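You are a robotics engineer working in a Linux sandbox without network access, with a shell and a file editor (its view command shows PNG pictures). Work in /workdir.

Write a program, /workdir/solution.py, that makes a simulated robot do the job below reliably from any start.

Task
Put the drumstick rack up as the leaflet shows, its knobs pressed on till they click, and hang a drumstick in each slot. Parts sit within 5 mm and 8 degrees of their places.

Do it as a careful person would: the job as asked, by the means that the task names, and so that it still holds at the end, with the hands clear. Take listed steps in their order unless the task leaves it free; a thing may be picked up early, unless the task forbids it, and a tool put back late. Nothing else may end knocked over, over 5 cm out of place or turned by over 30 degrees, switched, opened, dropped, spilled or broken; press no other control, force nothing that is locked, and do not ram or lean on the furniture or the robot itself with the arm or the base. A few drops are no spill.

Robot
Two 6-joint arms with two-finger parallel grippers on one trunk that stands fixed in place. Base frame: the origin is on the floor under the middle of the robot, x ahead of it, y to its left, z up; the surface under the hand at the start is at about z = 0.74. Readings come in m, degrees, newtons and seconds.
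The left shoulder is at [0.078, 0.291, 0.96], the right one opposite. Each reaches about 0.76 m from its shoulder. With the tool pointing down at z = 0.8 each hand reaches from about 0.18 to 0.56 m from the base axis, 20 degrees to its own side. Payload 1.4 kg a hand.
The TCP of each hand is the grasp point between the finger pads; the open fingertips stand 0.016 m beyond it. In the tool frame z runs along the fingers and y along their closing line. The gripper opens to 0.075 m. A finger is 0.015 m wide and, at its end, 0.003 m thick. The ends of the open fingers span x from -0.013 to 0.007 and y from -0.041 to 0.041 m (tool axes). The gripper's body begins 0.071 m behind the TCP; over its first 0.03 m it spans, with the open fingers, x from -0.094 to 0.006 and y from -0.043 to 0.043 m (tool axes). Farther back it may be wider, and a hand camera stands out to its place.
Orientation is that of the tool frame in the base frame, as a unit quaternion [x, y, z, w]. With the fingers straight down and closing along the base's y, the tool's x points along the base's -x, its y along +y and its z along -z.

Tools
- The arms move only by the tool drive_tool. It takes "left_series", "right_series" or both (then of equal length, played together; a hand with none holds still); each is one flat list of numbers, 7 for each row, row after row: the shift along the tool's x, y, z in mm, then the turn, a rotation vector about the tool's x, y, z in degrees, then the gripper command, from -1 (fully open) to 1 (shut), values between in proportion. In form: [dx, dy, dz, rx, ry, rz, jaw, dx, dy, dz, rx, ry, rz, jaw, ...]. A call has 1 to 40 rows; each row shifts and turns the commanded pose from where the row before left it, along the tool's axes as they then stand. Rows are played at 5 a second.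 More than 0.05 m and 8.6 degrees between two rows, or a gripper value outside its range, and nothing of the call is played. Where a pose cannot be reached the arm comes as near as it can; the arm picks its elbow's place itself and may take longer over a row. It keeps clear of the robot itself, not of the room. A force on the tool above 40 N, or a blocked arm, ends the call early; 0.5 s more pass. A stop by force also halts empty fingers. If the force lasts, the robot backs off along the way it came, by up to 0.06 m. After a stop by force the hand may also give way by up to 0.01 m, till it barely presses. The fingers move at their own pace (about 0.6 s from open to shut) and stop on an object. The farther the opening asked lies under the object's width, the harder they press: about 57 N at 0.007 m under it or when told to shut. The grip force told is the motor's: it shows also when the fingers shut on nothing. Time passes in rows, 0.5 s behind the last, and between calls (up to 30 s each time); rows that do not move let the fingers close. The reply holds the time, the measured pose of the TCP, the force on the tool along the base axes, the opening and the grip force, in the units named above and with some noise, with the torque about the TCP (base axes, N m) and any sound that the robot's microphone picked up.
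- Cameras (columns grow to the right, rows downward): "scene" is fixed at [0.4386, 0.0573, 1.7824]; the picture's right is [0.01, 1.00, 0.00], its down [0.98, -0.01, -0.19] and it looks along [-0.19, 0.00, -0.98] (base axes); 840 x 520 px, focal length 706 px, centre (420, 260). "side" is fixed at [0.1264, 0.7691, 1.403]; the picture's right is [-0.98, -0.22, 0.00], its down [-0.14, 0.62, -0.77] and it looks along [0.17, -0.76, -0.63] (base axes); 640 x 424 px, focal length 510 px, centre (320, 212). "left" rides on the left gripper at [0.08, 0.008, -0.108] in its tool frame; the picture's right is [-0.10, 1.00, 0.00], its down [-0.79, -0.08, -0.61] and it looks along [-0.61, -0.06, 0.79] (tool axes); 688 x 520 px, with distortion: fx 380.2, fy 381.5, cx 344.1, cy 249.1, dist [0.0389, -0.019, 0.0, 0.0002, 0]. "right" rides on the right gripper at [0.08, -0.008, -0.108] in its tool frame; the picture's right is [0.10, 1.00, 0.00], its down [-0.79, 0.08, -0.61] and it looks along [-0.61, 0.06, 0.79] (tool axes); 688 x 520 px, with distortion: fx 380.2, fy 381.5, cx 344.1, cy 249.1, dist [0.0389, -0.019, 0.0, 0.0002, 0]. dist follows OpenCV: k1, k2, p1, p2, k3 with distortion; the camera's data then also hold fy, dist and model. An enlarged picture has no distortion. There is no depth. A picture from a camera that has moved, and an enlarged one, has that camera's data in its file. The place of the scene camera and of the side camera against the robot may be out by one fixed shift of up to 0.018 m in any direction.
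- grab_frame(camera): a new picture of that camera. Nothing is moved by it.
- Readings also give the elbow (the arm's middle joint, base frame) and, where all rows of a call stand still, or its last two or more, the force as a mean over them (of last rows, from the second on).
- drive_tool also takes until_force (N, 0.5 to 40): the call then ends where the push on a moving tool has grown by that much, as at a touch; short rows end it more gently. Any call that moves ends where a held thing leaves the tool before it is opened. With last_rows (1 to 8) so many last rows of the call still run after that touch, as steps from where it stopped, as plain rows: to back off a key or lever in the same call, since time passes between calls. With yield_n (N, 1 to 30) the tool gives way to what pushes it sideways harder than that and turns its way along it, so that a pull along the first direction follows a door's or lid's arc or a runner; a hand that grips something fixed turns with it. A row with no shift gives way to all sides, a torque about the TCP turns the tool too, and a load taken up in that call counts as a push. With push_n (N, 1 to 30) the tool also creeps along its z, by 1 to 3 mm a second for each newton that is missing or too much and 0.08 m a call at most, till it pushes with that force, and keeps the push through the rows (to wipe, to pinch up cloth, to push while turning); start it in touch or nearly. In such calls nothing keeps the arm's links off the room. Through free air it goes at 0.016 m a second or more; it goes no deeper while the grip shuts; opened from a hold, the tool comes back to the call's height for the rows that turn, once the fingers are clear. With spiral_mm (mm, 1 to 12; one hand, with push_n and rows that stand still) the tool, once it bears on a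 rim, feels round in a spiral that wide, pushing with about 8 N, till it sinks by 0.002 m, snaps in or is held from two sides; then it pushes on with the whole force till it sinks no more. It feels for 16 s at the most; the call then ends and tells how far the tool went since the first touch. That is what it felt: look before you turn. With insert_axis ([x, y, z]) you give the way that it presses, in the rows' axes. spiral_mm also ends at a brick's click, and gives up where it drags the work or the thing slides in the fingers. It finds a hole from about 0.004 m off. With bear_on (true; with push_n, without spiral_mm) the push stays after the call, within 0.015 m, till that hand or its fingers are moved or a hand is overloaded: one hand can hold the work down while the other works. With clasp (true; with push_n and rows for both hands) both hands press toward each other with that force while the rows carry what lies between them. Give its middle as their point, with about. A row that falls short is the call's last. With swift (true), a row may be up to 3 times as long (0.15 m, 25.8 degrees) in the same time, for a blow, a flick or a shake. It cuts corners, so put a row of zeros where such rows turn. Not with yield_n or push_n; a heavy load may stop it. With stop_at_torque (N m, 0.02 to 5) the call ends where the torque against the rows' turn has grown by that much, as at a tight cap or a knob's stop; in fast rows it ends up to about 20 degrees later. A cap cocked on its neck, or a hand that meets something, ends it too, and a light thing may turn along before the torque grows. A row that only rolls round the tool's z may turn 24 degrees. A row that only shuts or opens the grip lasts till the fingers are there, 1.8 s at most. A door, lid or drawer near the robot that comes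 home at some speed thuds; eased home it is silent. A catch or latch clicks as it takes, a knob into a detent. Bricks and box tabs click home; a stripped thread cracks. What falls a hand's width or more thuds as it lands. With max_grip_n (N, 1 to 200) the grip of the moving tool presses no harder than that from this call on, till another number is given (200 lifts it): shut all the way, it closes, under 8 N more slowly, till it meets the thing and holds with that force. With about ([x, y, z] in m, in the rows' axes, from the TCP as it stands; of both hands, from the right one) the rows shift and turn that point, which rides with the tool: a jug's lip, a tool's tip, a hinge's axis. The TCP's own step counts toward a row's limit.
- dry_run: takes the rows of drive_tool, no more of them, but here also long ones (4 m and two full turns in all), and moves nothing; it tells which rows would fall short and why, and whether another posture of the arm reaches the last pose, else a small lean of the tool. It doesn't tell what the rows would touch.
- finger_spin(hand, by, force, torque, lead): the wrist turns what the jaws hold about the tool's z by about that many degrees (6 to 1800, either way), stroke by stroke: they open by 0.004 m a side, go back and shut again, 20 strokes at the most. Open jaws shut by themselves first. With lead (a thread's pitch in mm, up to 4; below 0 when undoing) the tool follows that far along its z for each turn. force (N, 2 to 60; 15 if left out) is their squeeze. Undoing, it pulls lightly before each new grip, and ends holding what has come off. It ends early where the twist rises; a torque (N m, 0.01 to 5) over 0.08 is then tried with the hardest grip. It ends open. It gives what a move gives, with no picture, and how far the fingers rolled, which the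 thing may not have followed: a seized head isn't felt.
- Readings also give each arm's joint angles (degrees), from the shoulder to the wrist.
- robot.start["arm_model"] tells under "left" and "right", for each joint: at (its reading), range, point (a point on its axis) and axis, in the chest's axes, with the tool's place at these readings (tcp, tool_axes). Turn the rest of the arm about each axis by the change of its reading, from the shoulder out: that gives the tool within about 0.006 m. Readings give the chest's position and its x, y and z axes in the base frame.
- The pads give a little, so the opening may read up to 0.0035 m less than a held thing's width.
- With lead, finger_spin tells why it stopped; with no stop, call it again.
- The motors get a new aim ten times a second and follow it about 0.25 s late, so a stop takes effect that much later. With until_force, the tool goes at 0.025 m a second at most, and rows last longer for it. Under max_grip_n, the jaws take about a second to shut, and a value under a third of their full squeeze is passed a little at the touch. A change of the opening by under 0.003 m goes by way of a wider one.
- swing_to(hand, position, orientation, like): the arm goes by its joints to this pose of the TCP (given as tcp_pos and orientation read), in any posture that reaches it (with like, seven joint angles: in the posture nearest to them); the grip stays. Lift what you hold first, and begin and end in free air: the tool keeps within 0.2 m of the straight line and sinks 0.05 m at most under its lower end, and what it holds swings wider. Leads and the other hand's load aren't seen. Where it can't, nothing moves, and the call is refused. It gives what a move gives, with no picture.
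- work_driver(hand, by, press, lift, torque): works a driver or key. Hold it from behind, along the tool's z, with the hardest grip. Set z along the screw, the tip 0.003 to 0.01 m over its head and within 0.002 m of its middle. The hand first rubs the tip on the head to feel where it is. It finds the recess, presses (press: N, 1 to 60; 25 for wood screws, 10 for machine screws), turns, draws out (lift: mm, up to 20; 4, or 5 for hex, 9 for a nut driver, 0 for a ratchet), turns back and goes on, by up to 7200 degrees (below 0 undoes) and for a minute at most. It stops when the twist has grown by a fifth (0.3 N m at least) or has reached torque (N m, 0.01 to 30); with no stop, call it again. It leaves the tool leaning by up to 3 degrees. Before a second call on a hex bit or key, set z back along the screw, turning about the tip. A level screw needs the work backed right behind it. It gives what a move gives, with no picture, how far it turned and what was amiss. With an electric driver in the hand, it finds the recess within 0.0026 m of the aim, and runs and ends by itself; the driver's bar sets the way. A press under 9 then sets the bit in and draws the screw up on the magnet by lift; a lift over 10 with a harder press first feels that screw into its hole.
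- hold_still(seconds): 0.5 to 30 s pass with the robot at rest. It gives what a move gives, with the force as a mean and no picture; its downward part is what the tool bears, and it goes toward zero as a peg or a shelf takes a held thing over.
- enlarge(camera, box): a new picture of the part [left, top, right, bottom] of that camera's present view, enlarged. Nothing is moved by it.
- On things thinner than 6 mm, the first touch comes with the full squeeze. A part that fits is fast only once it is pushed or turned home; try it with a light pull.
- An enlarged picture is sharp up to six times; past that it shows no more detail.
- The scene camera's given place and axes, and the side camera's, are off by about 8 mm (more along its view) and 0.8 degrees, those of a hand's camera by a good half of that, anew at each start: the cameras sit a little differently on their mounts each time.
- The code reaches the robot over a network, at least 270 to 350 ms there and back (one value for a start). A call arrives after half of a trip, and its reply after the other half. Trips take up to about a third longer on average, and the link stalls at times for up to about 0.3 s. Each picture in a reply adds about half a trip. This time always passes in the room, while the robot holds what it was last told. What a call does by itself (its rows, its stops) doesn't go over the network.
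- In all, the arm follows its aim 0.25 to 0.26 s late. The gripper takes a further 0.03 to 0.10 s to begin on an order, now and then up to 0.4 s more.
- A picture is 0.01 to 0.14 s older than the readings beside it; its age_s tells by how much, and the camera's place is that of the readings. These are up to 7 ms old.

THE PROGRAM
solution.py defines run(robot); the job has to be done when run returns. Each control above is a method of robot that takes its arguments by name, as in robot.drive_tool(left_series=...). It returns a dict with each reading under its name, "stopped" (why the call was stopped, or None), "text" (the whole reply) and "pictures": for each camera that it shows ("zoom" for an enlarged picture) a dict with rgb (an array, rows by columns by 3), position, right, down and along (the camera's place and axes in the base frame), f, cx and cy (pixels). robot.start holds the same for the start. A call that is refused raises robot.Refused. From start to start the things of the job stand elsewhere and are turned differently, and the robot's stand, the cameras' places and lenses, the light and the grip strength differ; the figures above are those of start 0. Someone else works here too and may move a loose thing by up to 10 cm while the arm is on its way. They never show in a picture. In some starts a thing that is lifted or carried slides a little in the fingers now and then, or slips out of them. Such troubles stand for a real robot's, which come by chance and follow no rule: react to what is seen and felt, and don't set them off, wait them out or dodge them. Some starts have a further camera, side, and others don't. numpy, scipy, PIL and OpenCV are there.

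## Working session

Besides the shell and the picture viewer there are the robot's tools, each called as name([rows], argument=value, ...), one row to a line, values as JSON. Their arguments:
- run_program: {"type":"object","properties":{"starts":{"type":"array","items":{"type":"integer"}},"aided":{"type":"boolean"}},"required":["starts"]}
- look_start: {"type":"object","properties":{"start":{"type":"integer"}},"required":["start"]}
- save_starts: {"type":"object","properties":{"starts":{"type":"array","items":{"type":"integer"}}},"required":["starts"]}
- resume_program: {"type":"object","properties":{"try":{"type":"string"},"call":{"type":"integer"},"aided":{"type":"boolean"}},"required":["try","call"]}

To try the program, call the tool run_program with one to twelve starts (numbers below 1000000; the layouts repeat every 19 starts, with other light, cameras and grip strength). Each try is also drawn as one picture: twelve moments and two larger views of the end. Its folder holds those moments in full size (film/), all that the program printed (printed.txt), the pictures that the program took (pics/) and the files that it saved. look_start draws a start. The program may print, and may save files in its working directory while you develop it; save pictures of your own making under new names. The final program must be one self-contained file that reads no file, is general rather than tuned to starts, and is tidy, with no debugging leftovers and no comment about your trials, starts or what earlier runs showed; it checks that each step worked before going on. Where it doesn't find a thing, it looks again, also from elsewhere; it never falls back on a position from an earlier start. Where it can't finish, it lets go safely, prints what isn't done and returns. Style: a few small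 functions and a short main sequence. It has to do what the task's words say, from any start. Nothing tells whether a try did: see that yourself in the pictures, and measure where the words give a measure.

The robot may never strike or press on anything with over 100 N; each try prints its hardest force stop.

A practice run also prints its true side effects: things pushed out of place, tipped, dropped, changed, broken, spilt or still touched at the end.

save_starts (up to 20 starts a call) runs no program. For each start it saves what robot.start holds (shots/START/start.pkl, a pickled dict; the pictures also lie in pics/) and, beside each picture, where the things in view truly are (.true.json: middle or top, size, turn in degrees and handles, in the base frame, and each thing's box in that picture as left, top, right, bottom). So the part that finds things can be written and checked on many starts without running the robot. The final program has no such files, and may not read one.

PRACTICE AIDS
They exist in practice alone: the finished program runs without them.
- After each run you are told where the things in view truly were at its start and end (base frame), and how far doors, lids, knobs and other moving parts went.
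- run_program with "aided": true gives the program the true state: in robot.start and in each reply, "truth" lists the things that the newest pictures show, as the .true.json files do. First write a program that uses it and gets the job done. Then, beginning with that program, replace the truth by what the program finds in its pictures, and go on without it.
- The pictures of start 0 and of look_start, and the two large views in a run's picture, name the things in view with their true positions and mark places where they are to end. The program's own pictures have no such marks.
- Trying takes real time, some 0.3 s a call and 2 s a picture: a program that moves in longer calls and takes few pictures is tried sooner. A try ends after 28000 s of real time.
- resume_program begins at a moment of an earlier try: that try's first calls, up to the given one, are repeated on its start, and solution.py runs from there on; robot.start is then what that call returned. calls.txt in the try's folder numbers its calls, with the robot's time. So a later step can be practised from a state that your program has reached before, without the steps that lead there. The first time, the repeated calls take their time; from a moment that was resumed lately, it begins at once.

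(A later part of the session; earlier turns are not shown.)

```bash
cd /workdir; for s in 0 6; do echo == $s; head -c 7000 runs/012_start$s/log.txt | cut -c1-220 | tail -n +14 | head -60; done
```

```text
== 0
[9 37s] knob [(0.78, 332, -111, 755, ''), (0.65, 252, -279, 754, ''), (0.63, 332, -111, 771, ''), (0.51, 340, -107, 763, ''), (0.46, 252, -280, 772, ''), (0.35, 262, -282, 765, ''), (0.23, 421, -133, 756, '')]
[9 37s] drumstick [(0.81, 327, 364, 773, ''), (0.8, 374, 296, 772, ''), (0.75, 275, 296, 772, ''), (0.73, 409, 364, 772, ''), (0.7, 465, 296, 772, ''), (0.45, 275, 458, 773, ''), (0.44, 315, 206, 774, ''), (0.4, 425, 202
[11 71s]   study ['right'] boar:0.76 pan:0.94 tray:0.89 bar:0.75 post:0.82 knob:0.76 drum:0.74 drum:0.65 drum:0.69 drum:0.61 drum:0.62 L[0.1, -0.1, 0.0] R[2.1, 0.7, 1.4] 0.2s
[11 71s]      err bar[-0.6, -0.7, 2.4] drum[-1.1, -1.6, 3.0] drum[1.0, 0.1, 3.0]
[13 75s]   study ['left'] boar:0.58 pan:0.90 tray:0.96 drum:0.90 drum:0.81 drum:0.85 drum:0.89 drum:0.68 L[-2.3, -0.5, -1.1] R[-0.1, 0.0, -0.5] 0.2s
[13 75s]      err drum[-1.9, -1.2, 2.6]
[15 81s]   study ['right'] boar:0.92 pan:0.92 post:0.89 post:0.91 knob:0.67 knob:0.60 L[0.0, 0.0, -0.2] R[-0.5, 1.5, 0.1] 0.3s
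[15 81s]      err post[0.8, -1.8, -1.7]
[17 85s]   study ['left'] boar:0.63 pan:0.92 tray:0.92 bar:0.83 drum:0.80 drum:0.54 drum:0.33 drum:0.55 drum:0.31 L[-1.4, 1.3, -0.7] R[-0.0, -0.0, -0.4] 0.2s
[17 85s]      err drum[-1.9, -1.1, 1.6]
[18 87s] SAVED call 18
[18 87s] grasp 13.176470588235293 ('right', 'post', array([ 340.71, -277.11,  768.94])) (array([ 0.,  0., 99.]), 12, 16, 0, 0, 8.5, 0)
[20 92s] strayed? post 0.84 0.86 [ 0.43  0.45 -3.86  3.28 -0.97  0.32] 
[20 92s]   study ['right'] boar:0.92 pan:0.89 post:0.84 post:0.89 L[0.0, 0.1, 0.0] R[0.7, 0.3, 0.7] 0.2s
[22 95s] strayed? post 0.83 0.84 [ 3.02  1.64 -5.35 -3.06 -0.92  0.21] 
[22 95s]   study ['right'] boar:0.89 pan:0.84 post:0.84 post:0.89 L[0.0, -0.0, 0.1] R[0.2, -1.4, -0.1] 0.2s
[24 100s] at grasp [ 0.06 -0.58  0.99 -0.02 -0.08 -0.09] [0.34 0.1  0.99]
[25 101s] opening 10.9 [-0.03 -0.16  0.99]
[27 104s] strayed? post 0.84 0.87 [-3.64 -0.02 -0.5   0.43  0.95 -0.19] 
[27 104s]   study ['right'] boar:0.90 pan:0.84 post:0.85 post:0.87 L[0.0, 0.0, 0.1] R[0.4, -0.3, -0.4] 0.2s
[27 104s]      err post[-0.2, -0.8, 0.3] yaw -89.0 tilt 89 (est 90) GRIP [-0.2, 0.1, -0.8, -0.0, -0.1, -0.2]
[30 120s] strayed? post 0.86 0.88 [-4.13 -0.05  0.31  0.43  2.16  0.1 ] 
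[30 120s]   study ['right'] post:0.86 L[-0.2, -0.0, -0.3] R[-0.6, -0.0, -0.8] 0.1s
[30 120s]      err post[1.2, 1.2, 1.8] yaw 4.0 tilt 2 (est 2) GRIP [-0.2, 0.0, -1.1, -0.0, -0.0, -0.2]
[30 120s] doubt [1.63 3.15 2.36]
[30 120s] watch left from [-146.83   41.65  210.49]
[32 127s]   study ['left'] boar:0.53 pan:0.91 tray:0.95 post:0.74 drum:0.92 drum:0.75 drum:0.88 drum:0.90 drum:0.68 L[0.1, 0.7, -0.2] R[-0.1, -0.6, 0.5] 0.4s
[32 127s]      err post[0.8, -0.1, 3.5] yaw 4.0 tilt 2 (est 2) drum[-2.2, -1.0, 1.4] GRIP [-0.4, 0.0, -1.6, 0.0, 0.5, -0.2]
[33 127s]   study ['left'] boar:0.74 pan:0.93 tray:0.92 post:0.89 L[0.4, 0.0, -0.0] R[-0.8, 0.3, -0.3] 0.3s
[33 127s]      err post[-0.1, 0.2, 2.7] yaw 4.0 tilt 2 (est 2) GRIP [0.1, -0.0, -1.7, 0.0, 0.1, -0.2]
[33 127s] doubt [1.04 0.45 1.32]
[33 127s] watch left from [ -0.   190.    62.46]
[35 135s]   study ['left'] boar:0.57 pan:0.75 tray:0.89 bar:0.56 post:0.79 post:0.58 knob:0.61 knob:0.42 drum:0.71 drum:0.85 L[-1.1, 1.4, -0.9] R[-0.9, -0.0, -0.9] 0.2s
[35 135s]      err post[-0.7, -0.9, 1.6] yaw 5.0 tilt 2 (est 2) knob[-2.4, -1.5, -1.8] GRIP [0.3, -0.0, -1.8, 0.0, 0.1, -0.1]
[36 135s]   study ['left'] boar:0.87 pan:0.76 tray:0.14 bar:0.32 post:0.85 post:0.49 knob:0.84 knob:0.79 L[0.2, 0.2, 0.5] R[0.1, 0.0, -0.3] 0.2s
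[36 135s]      err post[-0.7, -1.0, 0.7] yaw 5.0 tilt 2 (est 2) GRIP [0.9, -0.0, -2.0, -0.0, -0.0, -0.2]
[36 135s] doubt [0.32 0.51 0.51]
[38 140s] guide [ 0.  0. 39.] [ 0.15  0.31 -0.39 -0.03 -0.01  0.08] F [-0.54 -0.62 -0.89]
[40 140s] strayed? post 0.87 0.87 [-3.44 -0.11 -0.49  1.25 -2.76  0.48] 
[40 140s]   study ['right', 'left'] boar:0.54 pan:0.75 tray:0.91 bar:0.57 post:0.88 post:0.67 knob:0.61 knob:0.38 drum:0.72 drum:0.85 L[0.1, -0.0, -0.2] R[-0.3, 0.1, -0.3] 0.4s
[40 140s]      err post[-0.1, -0.9, -0.3] yaw 5.0 tilt 1 (est 0) knob[-2.3, -1.0, -0.9] GRIP [1.0, -0.0, -2.1, -0.1, 0.0, -0.1]
[43 146s] guide [-0.   0.  32.5] [-0.16  0.57  0.12  0.13 -0.06  0.1 ] F [-1.19 -1.31  0.1 ]
[49 155s] guide [ 0.  0. 24.] [ 0.54 -0.58 -1.79 -0.28  0.1  -0.17] F [ 2.08  2.67 -2.3 ]
[51 158s] guide [-0.  0.  9.] [-0.26  0.45  0.27  0.09  0.19  0.03] F [-2.59 -2.52  1.11]
[53 158s] strayed? post 0.85 0.87 [ 0.38 -0.03 -0.3   0.08 -0.03  0.09] 
[53 158s]   study ['right', 'left'] boar:0.51 pan:0.79 tray:0.91 bar:0.57 post:0.83 post:0.66 knob:0.61 knob:0.38 drum:0.71 drum:0.82 L[0.2, -0.1, -0.3] R[-0.1, 0.3, 0.6] 0.7s
[53 158s]      err post[-0.9, -0.5, -0.2] yaw 6.0 tilt 0 (est 0) knob[-2.4, -1.0, -1.1] GRIP [1.0, -0.0, -2.0, -0.1, 0.0, -0.1]
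[53 158s] misfit 0.8632067235708379 0.8368794326241135
[57 163s] strayed? post 0.53 0.81 [ 0.03 -0.05  0.32  0.15  0.59  0.3 ] YES
[57 163s]   study ['left', 'right'] boar:0.52 pan:0.81 tray:0.91 bar:0.62 post:0.87 post:0.68 knob:0.61 knob:0.38 drum:0.67 drum:0.85 L[0.0, -0.0, -0.3] R[-0.6, 0.2, -0.2] 0.3s
[57 163s]      err knob[-2.5, -1.0, -1.2]
[57 163s] INSTALLED Seat(kind='post', y=150) 0.40181362808341925 [-0.09  0.02  0.39  0.41  0.28 85.32]
[58 166s] SAVED call 58
[58 166s]
== 6
[5 6s] knob [(0.81, 420, -295, 757, ''), (0.8, 362, -310, 757, ''), (0.68, 361, -311, 775, ''), (0.66, 420, -296, 775, ''), (0.59, 413, -302, 767, ''), (0.46, 351, -310, 767, ''), (0.14, 217, 346, 757, '')]
[5 6s] drumstick [(0.84, 315, 342, 776, ''), (0.83, 351, 410, 775, ''), (0.81, 270, 410, 774, ''), (0.76, 218, 343, 773, ''), (0.75, 407, 341, 775, ''), (0.45, 365, 249, 772, ''), (0.39, 265, 251, 774, ''), (0.15, 171, 5
[7 45s]   study ['right'] boar:0.51 pan:0.73 tray:0.82 bar:0.75 post:0.76 drum:0.57 drum:0.44 drum:0.64 drum:0.31 drum:0.42 L[0.4, -0.6, 1.0] R[4.9, 0.5, -2.3] 1.6s
[7 45s]      err pan[-9.0, -4.7, 3.3] bar[-8.7, 0.2, 4.3] post[-7.5, 0.4, 0.8] drum[-10.6, -3.4, 5.9] drum[-7.7, -8.9, 3.9] drum[-9.2, -5.8, 5.8] drum[-9.4, -5.4, 4.0] drum[-10.9, -3.7, 6.4]
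[9 50s]   study ['left'] boar:0.59 pan:0.91 tray:0.95 drum:0.86 drum:0.79 drum:0.84 drum:0.76 drum:0.63 L[-0.1, -1.6, 1.5] R[0.1, 0.2, -0.5] 0.4s
[9 50s]      err pan[-8.8, -4.7, 1.9] drum[-9.4, -5.1, 4.8] drum[-6.4, -4.9, 1.0] drum[-9.0, -6.0, 5.1] drum[-8.6, -4.4, 2.8] drum[-9.9, -4.3, 5.1]
[11 56s]   study ['right'] boar:0.91 pan:0.55 post:0.84 post:0.89 knob:0.60 knob:0.50 L[0.0, -0.9, -0.0] R[-1.6, 0.2, 1.5] 0.2s
[11 56s]      err pan[-8.7, -5.5, 1.6] post[-6.8, -3.0, -2.0] post[-7.6, -1.1, 0.9] knob[-10.2, -1.0, 0.4] knob[-9.4, -1.1, 0.6]
[13 60s]   study ['left'] boar:0.69 pan:0.91 tray:0.93 drum:0.78 drum:0.50 drum:0.73 drum:0.30 L[2.9, 0.6, -0.3] R[-0.0, 0.2, 0.5] 0.2s
[13 60s]      err pan[-8.7, -5.3, 2.1] drum[-8.5, -4.8, 4.0] drum[-5.7, -6.2, 1.2] drum[-8.5, -5.8, 4.6] drum[-9.0, -4.8, 4.3]
[14 62s] SAVED call 14
[14 62s] grasp 13.176470588235293 ('right', 'post', array([ 283.17, -227.31,  769.48])) (array([ 0.,  0., 99.]), 12, 16, 0, 0, 8.5, 0)
[16 68s] strayed? post 0.82 0.85 [ 3.61  0.64 -5.82 -3.06 -0.97  0.28] 
[16 68s]   study ['right'] boar:0.91 pan:0.83 post:0.80 post:0.90 knob:0.83 knob:0.74 L[0.1, 0.3, -0.4] R[0.2, 0.1, -0.8] 0.2s
[16 68s]      err pan[-8.6, -4.2, 1.8] post[-7.1, -2.3, -0.9] post[-6.6, -1.6, -0.8] knob[-8.4, -2.4, -0.4] knob[-8.8, -2.1, 0.1]
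[18 71s] strayed? post 0.83 0.84 [ 2.17  0.92 -4.94 -2.24 -0.84  0.08] 
[18 71s]   study ['right'] boar:0.90 pan:0.78 post:0.83 post:0.90 knob:0.81 knob:0.73 L[-0.0, 0.1, -0.2] R[0.1, -0.8, -0.0] 0.2s
[18 71s]      err pan[-8.5, -3.9, 1.7] post[-7.1, -2.3, -1.3] post[-6.7, -1.6, -1.1] knob[-8.1, -2.6, -1.0] knob[-8.8, -2.3, -0.4]
[19 74s] at grasp [ 0.28 -0.54 -0.01 -0.27  0.02 -0.29] [ 0.27 -0.05  0.73]
[20 76s] opening 11.1 [-0.65 -0.06  1.19]
[22 78s] strayed? post 0.79 0.82 [ 1.57  0.12 -0.9   1.09 -0.74 -0.01] 
[22 78s]   study ['right'] boar:0.90 pan:0.86 post:0.81 post:0.91 knob:0.75 knob:0.69 L[0.0, 0.1, -0.1] R[0.4, 0.2, -0.5] 0.5s
[22 78s]      err pan[-8.6, -3.6, 1.6] post[-7.3, -1.4, -0.5] yaw -89.0 tilt 90 (est 90) post[-6.8, -1.6, -1.1] knob[-8.0, -2.8, -1.1] knob[-8.9, -2.5, -0.4] GRIP [-0.0, 0.0, -0.4, 0.0, 0.2, 0.1]
[25 94s] strayed? post 0.86 0.88 [ 0.74 -0.04 -0.28  0.09 -0.31 -0.39] 
[25 94s]   study ['right'] post:0.85 L[0.0, 0.0, 0.0] R[0.0, 0.0, 0.0] 0.2s
[25 94s]      err post[-8.3, 0.9, 0.3] yaw 0.0 tilt 1 (est 2) GRIP [0.0, 0.0, -0.5, -0.0, 0.2, -0.1]
[25 94s] doubt [2.32 3.25 3.26]
[25 94s] watch left from [-190.87   16.22  175.8 ]
[27 102s]   study ['left'] boar:0.66 pan:0.90 tray:0.94 post:0.51 drum:0.76 drum:0.63 drum:0.88 drum:0.71 drum:0.70 L[0.3, 0.1, 0.2] R[1.3, 0.5, 1.1] 0.4s
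[27 102s]      err pan[-8.6, -4.2, 2.2] post[-5.4, 2.6, 2.4] yaw 0.0 tilt 1 (est 1) drum[-8.3, -4.5, 3.6] drum[-5.3, -5.3, 0.9] drum[-8.6, -5.4, 4.2] drum[-7.9, -4.3, 2.6] drum[-8.5, -4.2, 3.5] GRIP [-0.1, 0.1, 0.0, 0.1,
[28 102s]   study ['left'] boar:0.57 pan:0.93 tray:0.94 post:0.19 L[-0.2, -0.1, 0.4] R[3.0, -0.4, 1.2] 0.4s
[28 102s]      err pan[-8.7, -4.4, 2.6] post[-2.2, 2.4, 3.8] yaw 0.0 tilt 1 (est 1) GRIP [-0.3, 0.1, 0.2, 0.2, -0.4, -0.1]
[28 102s] SETBACK the post is not where it should be
[33 124s]   study ['scene'] boar:0.80 pan:0.92 tray:0.94 bar:0.94 post:0.46 knob:0.57 knob:0.57 drum:0.73 drum:0.60 drum:0.78 drum:0.78 drum:0.78 L[0.9, 0.5, -0.3] R[0.1, 0.6, 0.5] 0.3s
[33 124s]      err bar[-8.5, -3.1, 4.2] post[-6.7, -2.0, -0.3] knob[-8.2, -3.4, -0.0] knob[-9.0, -3.2, 0.5] drum[-8.0, -4.3, 3.7] drum[-5.4, -5.4, 1.3] drum[-8.2, -5.1, 4.4] drum[-7.5, -3.9, 2.9] drum[-8.3, -4.3, 3.6] GR
[33 124s] board [(0.89, 310, -173, 756, ''), (0.89, 311, 88, 756, 'K'), (0.8, 311, 87, 756, ''), (0.65, 310, -108, 756, ''), (0.44, 311, 141, 756, '')]
[33 124s] pan [(1.0, 361, 66, 757, 'K'), (0.92, 361, 66, 757, ''), (0.55, 362, 4, 756, ''), (0.43, 241, 60, 757, ''), (0.35, 241, 20, 757, '')]
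[33 124s] tray [(1.04, 311, 376, 756, 'K'), (0.54, 282, 145, 756, ''), (0.49, 326, 145, 756, ''), (0.48, 314, -232, 756, ''), (0.43, 325, 9, 756, '')]
[33 124s] bar [(1.03, 216, 67, 766, 'K'), (0.94, 217, 67, 764, ''), (0.69, 217, 14, 763, ''), (0.68, 217, 120, 764, ''), (0.55, 217, -39, 763, '')]
[33 124s] post [(0.63, 283, -162, 770, 'K'), (0.54, 457, -356, 769, ''), (0.51, 297, -356, 769, ''), (0.46, 283, -161, 767, ''), (0.38, 309, 235, 769, ''), (0.37, 308, 71, 767, ''), (0.29, 308, -101, 766, '')]
[33 124s] knob [(1.04, 422, -294, 754, 'K'), (1.04, 362, -309, 754, 'K'), (0.57, 362, -309, 756, ''), (0.57, 420, -294, 756, ''), (0.45, 361, -309, 776, ''), (0.45, 420, -294, 776, ''), (0.38, 425, -286, 767, '')]
[33 124
```

```bash
cd /workdir; for s in 0 1 6 12 16 2; do echo == $s; grep -E 'SETB|INST|YES|reply|\] grasp|SAVED' runs/012_start$s/log.txt | cut -c1-170 | head -44; done
```

```text
== 0
[18 87s] SAVED call 18
[18 87s] grasp 13.176470588235293 ('right', 'post', array([ 340.71, -277.11,  768.94])) (array([ 0.,  0., 99.]), 12, 16, 0, 0, 8.5, 0)
[57 163s] strayed? post 0.53 0.81 [ 0.03 -0.05  0.32  0.15  0.59  0.3 ] YES
[57 163s] INSTALLED Seat(kind='post', y=150) 0.40181362808341925 [-0.09  0.02  0.39  0.41  0.28 85.32]
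[58 166s] SAVED call 58
[58 166s] grasp 12.451764705882352 ('right', 'post', array([ 338.48, -211.44,  768.77])) (array([ 0.,  0., 80.]), 12, 16, 0, -11, 8.5, 0)
[79 231s] SETBACK the post is not where it should be
[85 271s] SAVED call 85
[90 288s] SETBACK the post is not where it should be
[96 326s] SAVED call 96
[101 343s] SETBACK the post is not where it should be
[106 365s] SETBACK the post cannot be brought to its place in this grip
[109 396s]    reply drive_tool {'heard': 'thud'}
[110 398s]    reply drive_tool {'heard': 'thud'}
== 1
[14 63s] SAVED call 14
[14 63s] grasp 13.176470588235293 ('right', 'post', array([ 289.99, -159.98,  769.66])) (array([ 0.,  0., 99.]), 12, 16, 0, 0, 8.5, 0)
[50 147s] strayed? post 0.37 0.85 [-0.21 -0.17 -0.11  0.08  0.97  0.28] YES
[50 147s] INSTALLED Seat(kind='post', y=150) 0.3632037950115935 [-0.18 -0.26 -0.18  0.64  0.77 75.25]
[51 150s] SAVED call 51
[51 150s] grasp 10.77813278930009 ('right', 'post', array([ 288.19, -226.43,  768.34])) (array([ 0.,  0., 70.]), 12, 16, 0, -14, 8.5, 0)
[71 209s] SETBACK the post is not where it should be
[78 270s] SAVED call 78
[108 329s] INSTALLED Seat(kind='post', y=-150) 0.17484665737102495 [-0.11 -0.04  0.13 -0.13 -0.04  5.  ]
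[109 332s] SAVED call 109
[109 332s] grasp 12.437873447843646 ('left', 'bar', array([222.88,  69.01, 762.45])) ((0, 26.5, 4.5), 48, 13, -90, 0, 9, 0)
[109 332s] SETBACK no clear way for the arm
[115 381s] SAVED call 115
[115 381s] grasp 8.746020672156192 ('left', 'bar', array([228.12,  66.47, 759.94])) ((0, 26.5, 4.5), 48, 13, -90, 0, 9, 0)
[118 394s]    reply drive_tool {'left hand out of reach, approached as far as the arm can': "row 4 (row 4: the arm would meet the robot's body; short by 0.003 m and 0.0 d
[120 396s]    reply drive_tool {'left hand out of reach, approached as far as the arm can': "row 1 (row 1: the arm would meet the robot's body; short by 0.004 m and 0.0 d
[121 397s]    reply drive_tool {'left hand out of reach, approached as far as the arm can': "row 1 (row 1: the arm would meet the robot's body; short by 0.004 m and 0.0 d
[122 398s]    reply drive_tool {'left hand out of reach, approached as far as the arm can': "row 1 (row 1: the arm would meet the robot's body; short by 0.005 m and 0.0 d
[122 398s] SETBACK something is in the hand's way
[127 420s] SAVED call 127
[127 420s] grasp 8.672686054112646 ('left', 'bar', array([227.55,  67.05, 762.32])) ((0, 26.5, 4.5), 48, 13, -90, 0, 9, 0)
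[130 431s]    reply drive_tool {'left hand out of reach, approached as far as the arm can': "row 5 (row 5: the arm would meet the robot's body; short by 0.004 m and 0.0 d
[132 433s]    reply drive_tool {'left hand out of reach, approached as far as the arm can': "row 1 (row 1: the arm would meet the robot's body; short by 0.004 m and 0.0 d
[133 434s]    reply drive_tool {'left hand out of reach, approached as far as the arm can': "row 1 (row 1: the arm would meet the robot's body; short by 0.004 m and 0.0 d
[134 435s]    reply drive_tool {'left hand out of reach, approached as far as the arm can': "row 1 (row 1: the arm would meet the robot's body; short by 0.004 m and 0.0 d
[134 435s] SETBACK something is in the hand's way
[139 457s] SAVED call 139
[139 457s] grasp 6.060883126539839 ('left', 'bar', array([227.66,  66.98, 762.17])) ((0, 26.5, 4.5), 48, 13, -90, 0, 9, 0)
[142 469s]    reply drive_tool {'left hand out of reach, approached as far as the arm can': "row 5 (row 5: the arm would meet the robot's body; short by 0.003 m and 0.0 d
[144 471s]    reply drive_tool {'left hand out of reach, approached as far as the arm can': "row 1 (row 1: the arm would meet the robot's body; short by 0.004 m and 0.0 d
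[145 472s]    reply drive_tool {'left hand out of reach, approached as far as the arm can': "row 1 (row 1: the arm would meet the robot's body; short by 0.004 m and 0.0 d
[146 473s]    reply drive_tool {'left hand out of reach, approached as far as the arm can': "row 1 (row 1: the arm would meet the robot's body; short by 0.004 m and 0.0 d
[146 473s] SETBACK something is in the hand's way
== 6
[14 62s] SAVED call 14
[14 62s] grasp 13.176470588235293 ('right', 'post', array([ 283.17, -227.31,  769.48])) (array([ 0.,  0., 99.]), 12, 16, 0, 0, 8.5, 0)
[28 102s] SETBACK the post is not where it should be
[34 134s] SAVED call 34
[59 193s] SETBACK something is in the hand's way
[66 234s] SAVED call 66
[76 271s] SETBACK the post is not where it should be
[87 341s]    reply drive_tool {'heard': 'thud'}
[89 344s] SAVED call 89
[89 344s] grasp 13.176470588235293 ('right', 'post', array([ 282.41, -162.71,  768.68])) (array([ 0.,  0., 99.]), 12, 16, 0, 0, 8.5, 0)
[110 407s] SETBACK the post is not where it should be
[116 441s]    reply drive_tool {'heard': 'thud, thud'}
== 12
[18 88s] SAVED call 18
[18 88s] grasp 13.176470588235293 ('right', 'post', array([ 341.31, -161.21,  770.11])) (array([ 0.,  0., 99.]), 12, 16, 0, 0, 8.5, 0)
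[49 157s] INSTALLED Seat(kind='post', y=150) 0.10284594823390517 [-0.03 -0.03  0.1   0.02  0.02 99.98]
[50 160s] SAVED call 50
[50 160s] grasp 12.649411764705881 ('right', 'post', array([ 340.25, -226.65,  769.64])) (array([ 0.,  0., 90.]), 12, 16, 0, -8, 8.5, 0)
[80 234s] INSTALLED Seat(kind='post', y=-150) 0.17717809579133112 [-0.14  0.11  0.03 -0.07  0.01 55.03]
[81 237s] SAVED call 81
[81 237s] grasp 10.747895318811583 ('left', 'bar', array([273.66,  69.99, 762.22])) ((-11, 26.5, 4.5), 35, 13, 0, 6, 8, 0)
[109 306s] INSTALLED Seat(kind='bar', y=0) 0.5071060791377944 [-0.21  0.43  0.12 -0.    0.04  0.01]
[110 309s] SAVED call 110
[110 309s] grasp 1.7604038934566626 ('left', 'knob', array([ 312.92, -326.05,  753.57])) (array([ 0.,  0., 11.]), 22, 14, 285, 46, 9, 0)
[110 309s] grasp 7.405582280948086 ('right', 'knob', array([ 312.92, -326.05,  753.57])) (array([ 0.,  0., 11.]), 22, 14, 240, 0, 9, 0)
[110 309s] grasp 9.547566953232423 ('left', 'knob', array([264.32,  73.79, 754.62])) (array([ 0.,  0., 11.]), 22, 14, 270, -5, 9, 0)
[127 371s] grasp 11.946666666666665 ('left', 'knob', array([263.22,  73.66, 757.9 ])) (array([ 0.,  0., 11.]), 22, 14, 195, -8, 9, 0)
[155 448s]    reply drive_tool {'heard': 'snap'}
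[161 453s] INSTALLED Seat(kind='knob', y=150) 0.6757891584097432 [-0.06 -0.63  0.23  0.02 -0.03 39.97]
[162 456s] SAVED call 162
[162 456s] grasp 1.903411726883892 ('right', 'post', array([413.19, -80.51, 758.42])) (array([ 0.,  0., 99.]), 12, 16, 0, 6, 8.5, 0)
[164 464s] SETBACK the post is not where it should be
[173 509s] SAVED call 173
[173 509s] grasp 1.237636784762623 ('right', 'post', array([413.43, -81.06, 758.15])) (array([ 0.,  0., 80.]), 12, 16, 0, 46, 8.5, 0)
[174 517s]    reply drive_tool {'heard': 'pop'}
[175 517s] SETBACK the post is not where it should be
[190 654s] SAVED call 190
[190 654s] grasp 8.887180414981561 ('right', 'post', array([479.05,  78.09, 772.83])) (array([ 0.,  0., 99.]), 12, 16, 0, -20, 8.5, 0)
[191 666s]    reply drive_tool {'stopped': 'stopped in row 13 (right hand): the force on the tool passed its limit at 49 N (the readings are from after the stop); the com
[191 666s] SETBACK stopped in row 13 (right hand): the force on the tool passed its limit at 49 N (the readings are from after the stop); the commanded pose is now the me
[192 673s]    reply drive_tool {'stops so far': '1, the hardest at 49 N'}
[193 680s]    reply drive_tool {'stops so far': '1, the hardest at 49 N'}
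[195 685s]    reply drive_tool {'stops so far': '1, the hardest at 49 N'}
[197 692s]    reply drive_tool {'stops so far': '1, the hardest at 49 N'}
[199 713s]    reply drive_tool {'stops so far': '1, the hardest at 49 N'}
[201 738s]    reply drive_tool {'stops so far': '1, the hardest at 49 N'}
[203 744s]    reply drive_tool {'stops so far': '1, the hardest at 49 N'}
[205 778s]    reply drive_tool {'stops so far': '1, the hardest at 49 N'}
[207 810s]    reply drive_tool {'stops so far': '1, the hardest at 49 N'}
[207 810s] SAVED call 207
[207 810s] grasp 0 None None
[207 810s] grasp 0 None None
[207 810s] grasp 0 None None
[207 810s] grasp 0 None None
[207 810s] grasp 0 None None
[207 810s] grasp 0 None None
[207 810s] grasp 0 None None
== 16
[20 94s] SAVED call 20
[20 94s] grasp 13.176470588235293 ('right', 'post', array([ 340.45, -174.2 ,  768.62])) (array([ 0.,  0., 99.]), 12, 16, 0, 0, 8.5, 0)
[55 168s] INSTALLED Seat(kind='post', y=150) 0.07542429455291537 [ 0.07 -0.01  0.02  0.03  0.06 80.  ]
[56 171s] SAVED call 56
[56 171s] grasp 12.649411764705881 ('right', 'post', array([ 340.16, -109.29,  769.77])) (array([ 0.,  0., 90.]), 12, 16, 0, -8, 8.5, 0)
[66 201s]    reply drive_tool {'stopped': 'stopped in row 10 (right hand): the held thing left the tool; the commanded pose is now the measured one', 'stopped in row 10 (
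[66 201s] SETBACK the post slipped out of the fingers
[79 281s] SAVED call 79
[79 281s] grasp 0 None None
[79 281s] grasp 3.5745417206696084 ('right', 'post', array([390.74, -87.01, 760.91])) (array([ 0.,  0., 90.]), 12, 16, 0, 6, 12.5, 0)
[79 281s] grasp 4.010279317933626 ('right', 'post', array([414.47, -94.16, 760.73])) (array([ 0.,  0., 90.]), 12, 16, 0, -5, 12.5, 0)
[97 326s] grasp 8.46896712907811 ('right', 'post', array([414.39, -94.67, 762.8 ])) (array([ 0.,  0., 99.]), 12, 16, 0, -5, 12.5, 0)
[99 331s] strayed? post 0.44 0.63 [ 6.53  5.34  4.79 -3.65 -0.03 -0.86] YES
[104 341s] SETBACK the fingers missed the post
[122 468s] SAVED call 122
[122 468s] grasp 0 None None
[122 468s] grasp 0 None None
[122 468s] grasp 0 None None
[122 468s] grasp 0 None None
[122 468s] grasp 0 None None
[122 468s] grasp 0 None None
[122 468s] SETBACK no post can be reached
[130 524s] SAVED call 130
[130 524s] grasp 0 None None
[130 524s] grasp 0 None None
[130 524s] grasp 0 None None
[130 524s] grasp 0 None None
[130 524s] grasp 0 None None
[130 524s] grasp 0 None None
[130 524s] SETBACK no post can be reached
== 2
[20 93s] SAVED call 20
[20 93s] grasp 13.176470588235293 ('right', 'post', array([ 341.02, -175.64,  770.76])) (array([ 0.,  0., 99.]), 12, 16, 0, 0, 8.5, 0)
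[56 169s] INSTALLED Seat(kind='post', y=150) 0.17685208184988319 [-0.18 -0.    0.01 -0.03 -0.05 80.  ]
[57 172s] SAVED call 57
[57 172s] grasp 12.84705882352941 ('right', 'post', array([ 339.89, -110.85,  770.2 ])) (array([ 0.,  0., 90.]), 12, 16, 0, -5, 8.5, 0)
[89 251s] INSTALLED Seat(kind='post', y=-150) 0.12019838549759153 [ 0.12 -0.02 -0.01  0.04  0.04 80.02]
[90 254s] SAVED call 90
[90 254s] grasp 9.942871624601334 ('left', 'bar', array([274.15, 120.13, 762.09])) ((-11, 26.5, 4.5), 35, 13, 0, 6, 8, 0)
[121 332s] INSTALLED Seat(kind='bar', y=0) 0.6068551856722625 [0.08 0.04 0.03 0.02 0.02 0.2 ]
[122 336s] SAVED call 122
[122 336s] grasp 7.099834532085379 ('left', 'knob', array([ 222.5 , -124.01,  753.74])) (array([ 0.,  0., 11.]), 22, 14, 45, -5, 9, 0)
[155 414s]    reply drive_tool {'heard': 'snap'}
[162 420s] INSTALLED Seat(kind='knob', y=150) 0.32763688568801796 [ 0.28 -0.04  0.17  0.    0.04 59.98]
[163 423s] SAVED call 163
[163 423s] grasp 5.829685750699273 ('right', 'knob', array([ 237.84, -224.73,  753.71])) (array([ 0.,  0., 11.]), 22, 14, 60, -11, 9, 0)
[192 493s]    reply drive_tool {'heard': 'snap'}
[199 499s] INSTALLED Seat(kind='knob', y=-150) 0.18127102721168284 [   0.03   -0.12   -0.13    0.03   -0.02 -139.96]
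[200 502s] SAVED call 200
[200 502s] grasp 6.133579793972175 ('left', 'drumstick', array([327.61, 464.11, 772.47])) (array([0., 0., 1.]), 24, 9, 0, 0, 8, 25)
[238 593s] INSTALLED Seat(kind='drumstick', y=-106) 0.6189796912531909 [ 0.47  0.04 -0.4   0.   -1.84 -0.54]
[239 596s] SAVED call 239
[239 596s] grasp 7.144444498865078 ('left', 'drumstick', array([275.72, 395.46, 771.51])) (array([0., 0., 1.]), 24, 9, 0, 0, 8, 15)
[250 625s] strayed? drumstick 0.49 0.82 [ 2.32  0.08 -1.1  -0.69  7.25  0.22] YES
[273 663s] INSTALLED Seat(kind='drumstick', y=-53) 0.3416000735023475 [-0.13  0.09 -0.3   1.03 -1.79 -0.82]
[274 666s] SAVED call 274
[274 666s] grasp 7.144583189175833 ('left', 'drumstick', array([373.98, 395.74, 771.9 ])) (array([0., 0., 1.]), 24, 9, 0, 0, 8, 15)
[283 691s] strayed? drumstick 0.56 0.74 [ 1.93  0.28 -3.35 -0.48  6.96  0.4 ] YES
[307 729s] INSTALLED Seat(kind='drumstick', y=0) 0.3917231775029279 [ 0.13 -0.17 -0.33 -0.39 -1.99 -1.19]
[308 732s] SAVED call 308
[308 732s] grasp 6.086031592662168 ('left', 'drumstick', array([408.82, 464.88, 772.33])) (array([0., 0., 1.]), 24, 9, 0, 0, 8, 15)
[344 802s] INSTALLED Seat(kind='drumstick', y=53) 0.5707588726055541 [-0.52 -0.16 -0.16 -0.19 -1.19 -0.36]
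[345 805s] SAVED call 345
[345 805s] grasp 7.121261274042402 ('left', 'drumstick', array([465.19, 396.03, 771.77])) (array([0., 0., 1.]), 24, 9, 180, 0, 8, 15)
[357 830s] strayed? drumstick 0.3 0.73 [  2.23   0.21  -0.39   1.16 -19.21   0.41] YES
[357 830s] SETBACK the drumstick cannot be brought to its place in this grip
[363 869s] SAVED call 363
[363 869s] SETBACK the drumstick cannot be brought to its place in this grip
[369 899s] SAVED call 369
[369 899s] SETBACK the drumstick cannot be brought to its place in this grip
[374 914s] SETBACK the drumstick cannot be brought to its place in this grip
[375 937s]    reply drive_tool {'stopped': "stopped in row 13 (left hand): the force on the tool changed by as much as was asked; the commanded pose now lies on the row's
```

```bash
cd /workdir; python tmp/mont.py tmp/m.png 3 1800 runs/012_start6/v025.jpg runs/012_start6/v027.jpg runs/012_start6/v028.jpg; cat tmp/mont.py
```

```text
import sys,cv2,numpy as np
# usage: mont.py out cols width files...
out,cols,w=sys.argv[1],int(sys.argv[2]),int(sys.argv[3]); fs=sys.argv[4:]
ims=[]
for f in fs:
    im=cv2.imread(f); s=w/im.shape[1]
    im=cv2.resize(im,(w,int(round(im.shape[0]*s))),interpolation=cv2.INTER_AREA if s<1 else cv2.INTER_CUBIC)
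    cv2.putText(im,f.split('/')[-1][:-4],(4,14),0,0.5,(0,0,255),1); ims.append(im)
h=max(i.shape[0] for i in ims)
ims=[np.pad(i,((0,h-i.shape[0]),(0,0),(0,0))) for i in ims]
while len(ims)%cols: ims.append(np.zeros_like(ims[0]))
cv2.imwrite(out,np.vstack([np.hstack(ims[i:i+cols]) for i in range(0,len(ims),cols)]))
```

```bash
cd /workdir; python tmp/mont.py tmp/m.png 3 620 runs/012_start6/v025.jpg runs/012_start6/v027.jpg runs/012_start6/v028.jpg runs/012_start0/v076.jpg runs/012_start0/v078.jpg runs/012_start0/v079.jpg; grep -E '^\[(7[0-9]) ' runs/012_start0/log.txt | cut -c1-220
```

```text
[70 202s] strayed? post 0.89 0.88 [ 0.72 -0.04 -0.34  0.13 -0.31  0.04] 
[70 202s]   study ['right'] pan:0.74 tray:0.87 bar:0.36 post:0.85 post:0.89 drum:0.44 drum:0.61 drum:0.46 drum:0.59 drum:0.64 L[-0.1, 0.0, -0.0] R[0.8, -0.7, -0.7] 0.2s
[70 202s]      err post[-0.9, 0.2, -0.1] yaw -18.0 tilt 2 (est 2) GRIP [-0.1, 0.1, -0.9, -0.0, -0.5, -0.1]
[70 202s] doubt [1.24 2.48 1.7 ]
[70 202s] watch left from [-197.33  109.48  129.13]
[72 213s]   study ['left'] boar:0.89 pan:0.94 tray:0.50 post:0.27 post:0.87 knob:0.62 L[-0.2, -0.1, -0.0] R[-0.2, -0.0, -0.4] 0.2s
[72 213s]      err post[-1.2, -0.7, -1.2] yaw -18.0 tilt 2 (est 2) GRIP [1.3, 0.0, -1.8, 0.1, -0.2, -0.1]
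[73 213s]   study ['left'] boar:0.88 pan:0.96 post:0.93 L[0.0, -0.0, -0.0] R[-0.0, 0.1, -0.1] 0.4s
[73 213s]      err post[-1.3, -0.6, -1.3] yaw -18.0 tilt 2 (est 2) GRIP [1.3, 0.0, -1.8, 0.1, -0.0, -0.1]
[73 213s] doubt [0.6  0.43 0.39]
[73 213s] watch left from [ 84.22 172.33  56.65]
[75 222s]   study ['left'] boar:0.95 pan:0.91 post:0.78 knob:0.71 L[-0.4, 0.4, -0.7] R[0.2, -0.1, 0.1] 0.5s
[75 222s]      err post[-1.2, -1.7, -1.0] yaw -18.0 tilt 2 (est 2) knob[-2.5, -1.0, -1.0] GRIP [1.5, 0.0, -1.9, 0.1, -0.1, -0.1]
[76 222s]   study ['left'] boar:0.92 pan:0.93 post:0.86 knob:0.80 L[0.1, -0.1, 0.3] R[-0.1, -0.1, 0.3] 0.4s
[76 222s]      err post[-1.2, -1.7, -0.7] yaw -18.0 tilt 2 (est 21) knob[-2.3, -1.3, -0.8] GRIP [1.4, 0.0, -1.8, -2.1, -23.1, -0.5]
[76 222s] doubt [1.52 2.96 0.22]
[76 222s] watch left from [-157.19  109.48  175.8 ]
[78 231s]   study ['left'] boar:0.86 pan:0.89 tray:0.45 post:0.07 post:0.19 knob:0.33 L[0.2, 0.2, -0.5] R[0.1, 0.0, -0.1] 0.3s
[78 231s]      err post[-1.2, -1.7, -0.6] yaw -18.0 tilt 2 (est 22) GRIP [1.5, 0.0, -1.8, -2.1, -24.1, -0.5]
[79 231s]   study ['left'] boar:0.73 pan:0.94 post:0.18 L[0.0, -0.1, -0.0] R[-0.9, 0.7, 0.3] 0.3s
[79 231s]      err post[-2.1, -0.9, -0.2] yaw -18.0 tilt 2 (est 23) GRIP [1.4, 0.0, -1.8, -2.3, -24.7, -0.5]
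[79 231s] SETBACK the post is not where it should be
```

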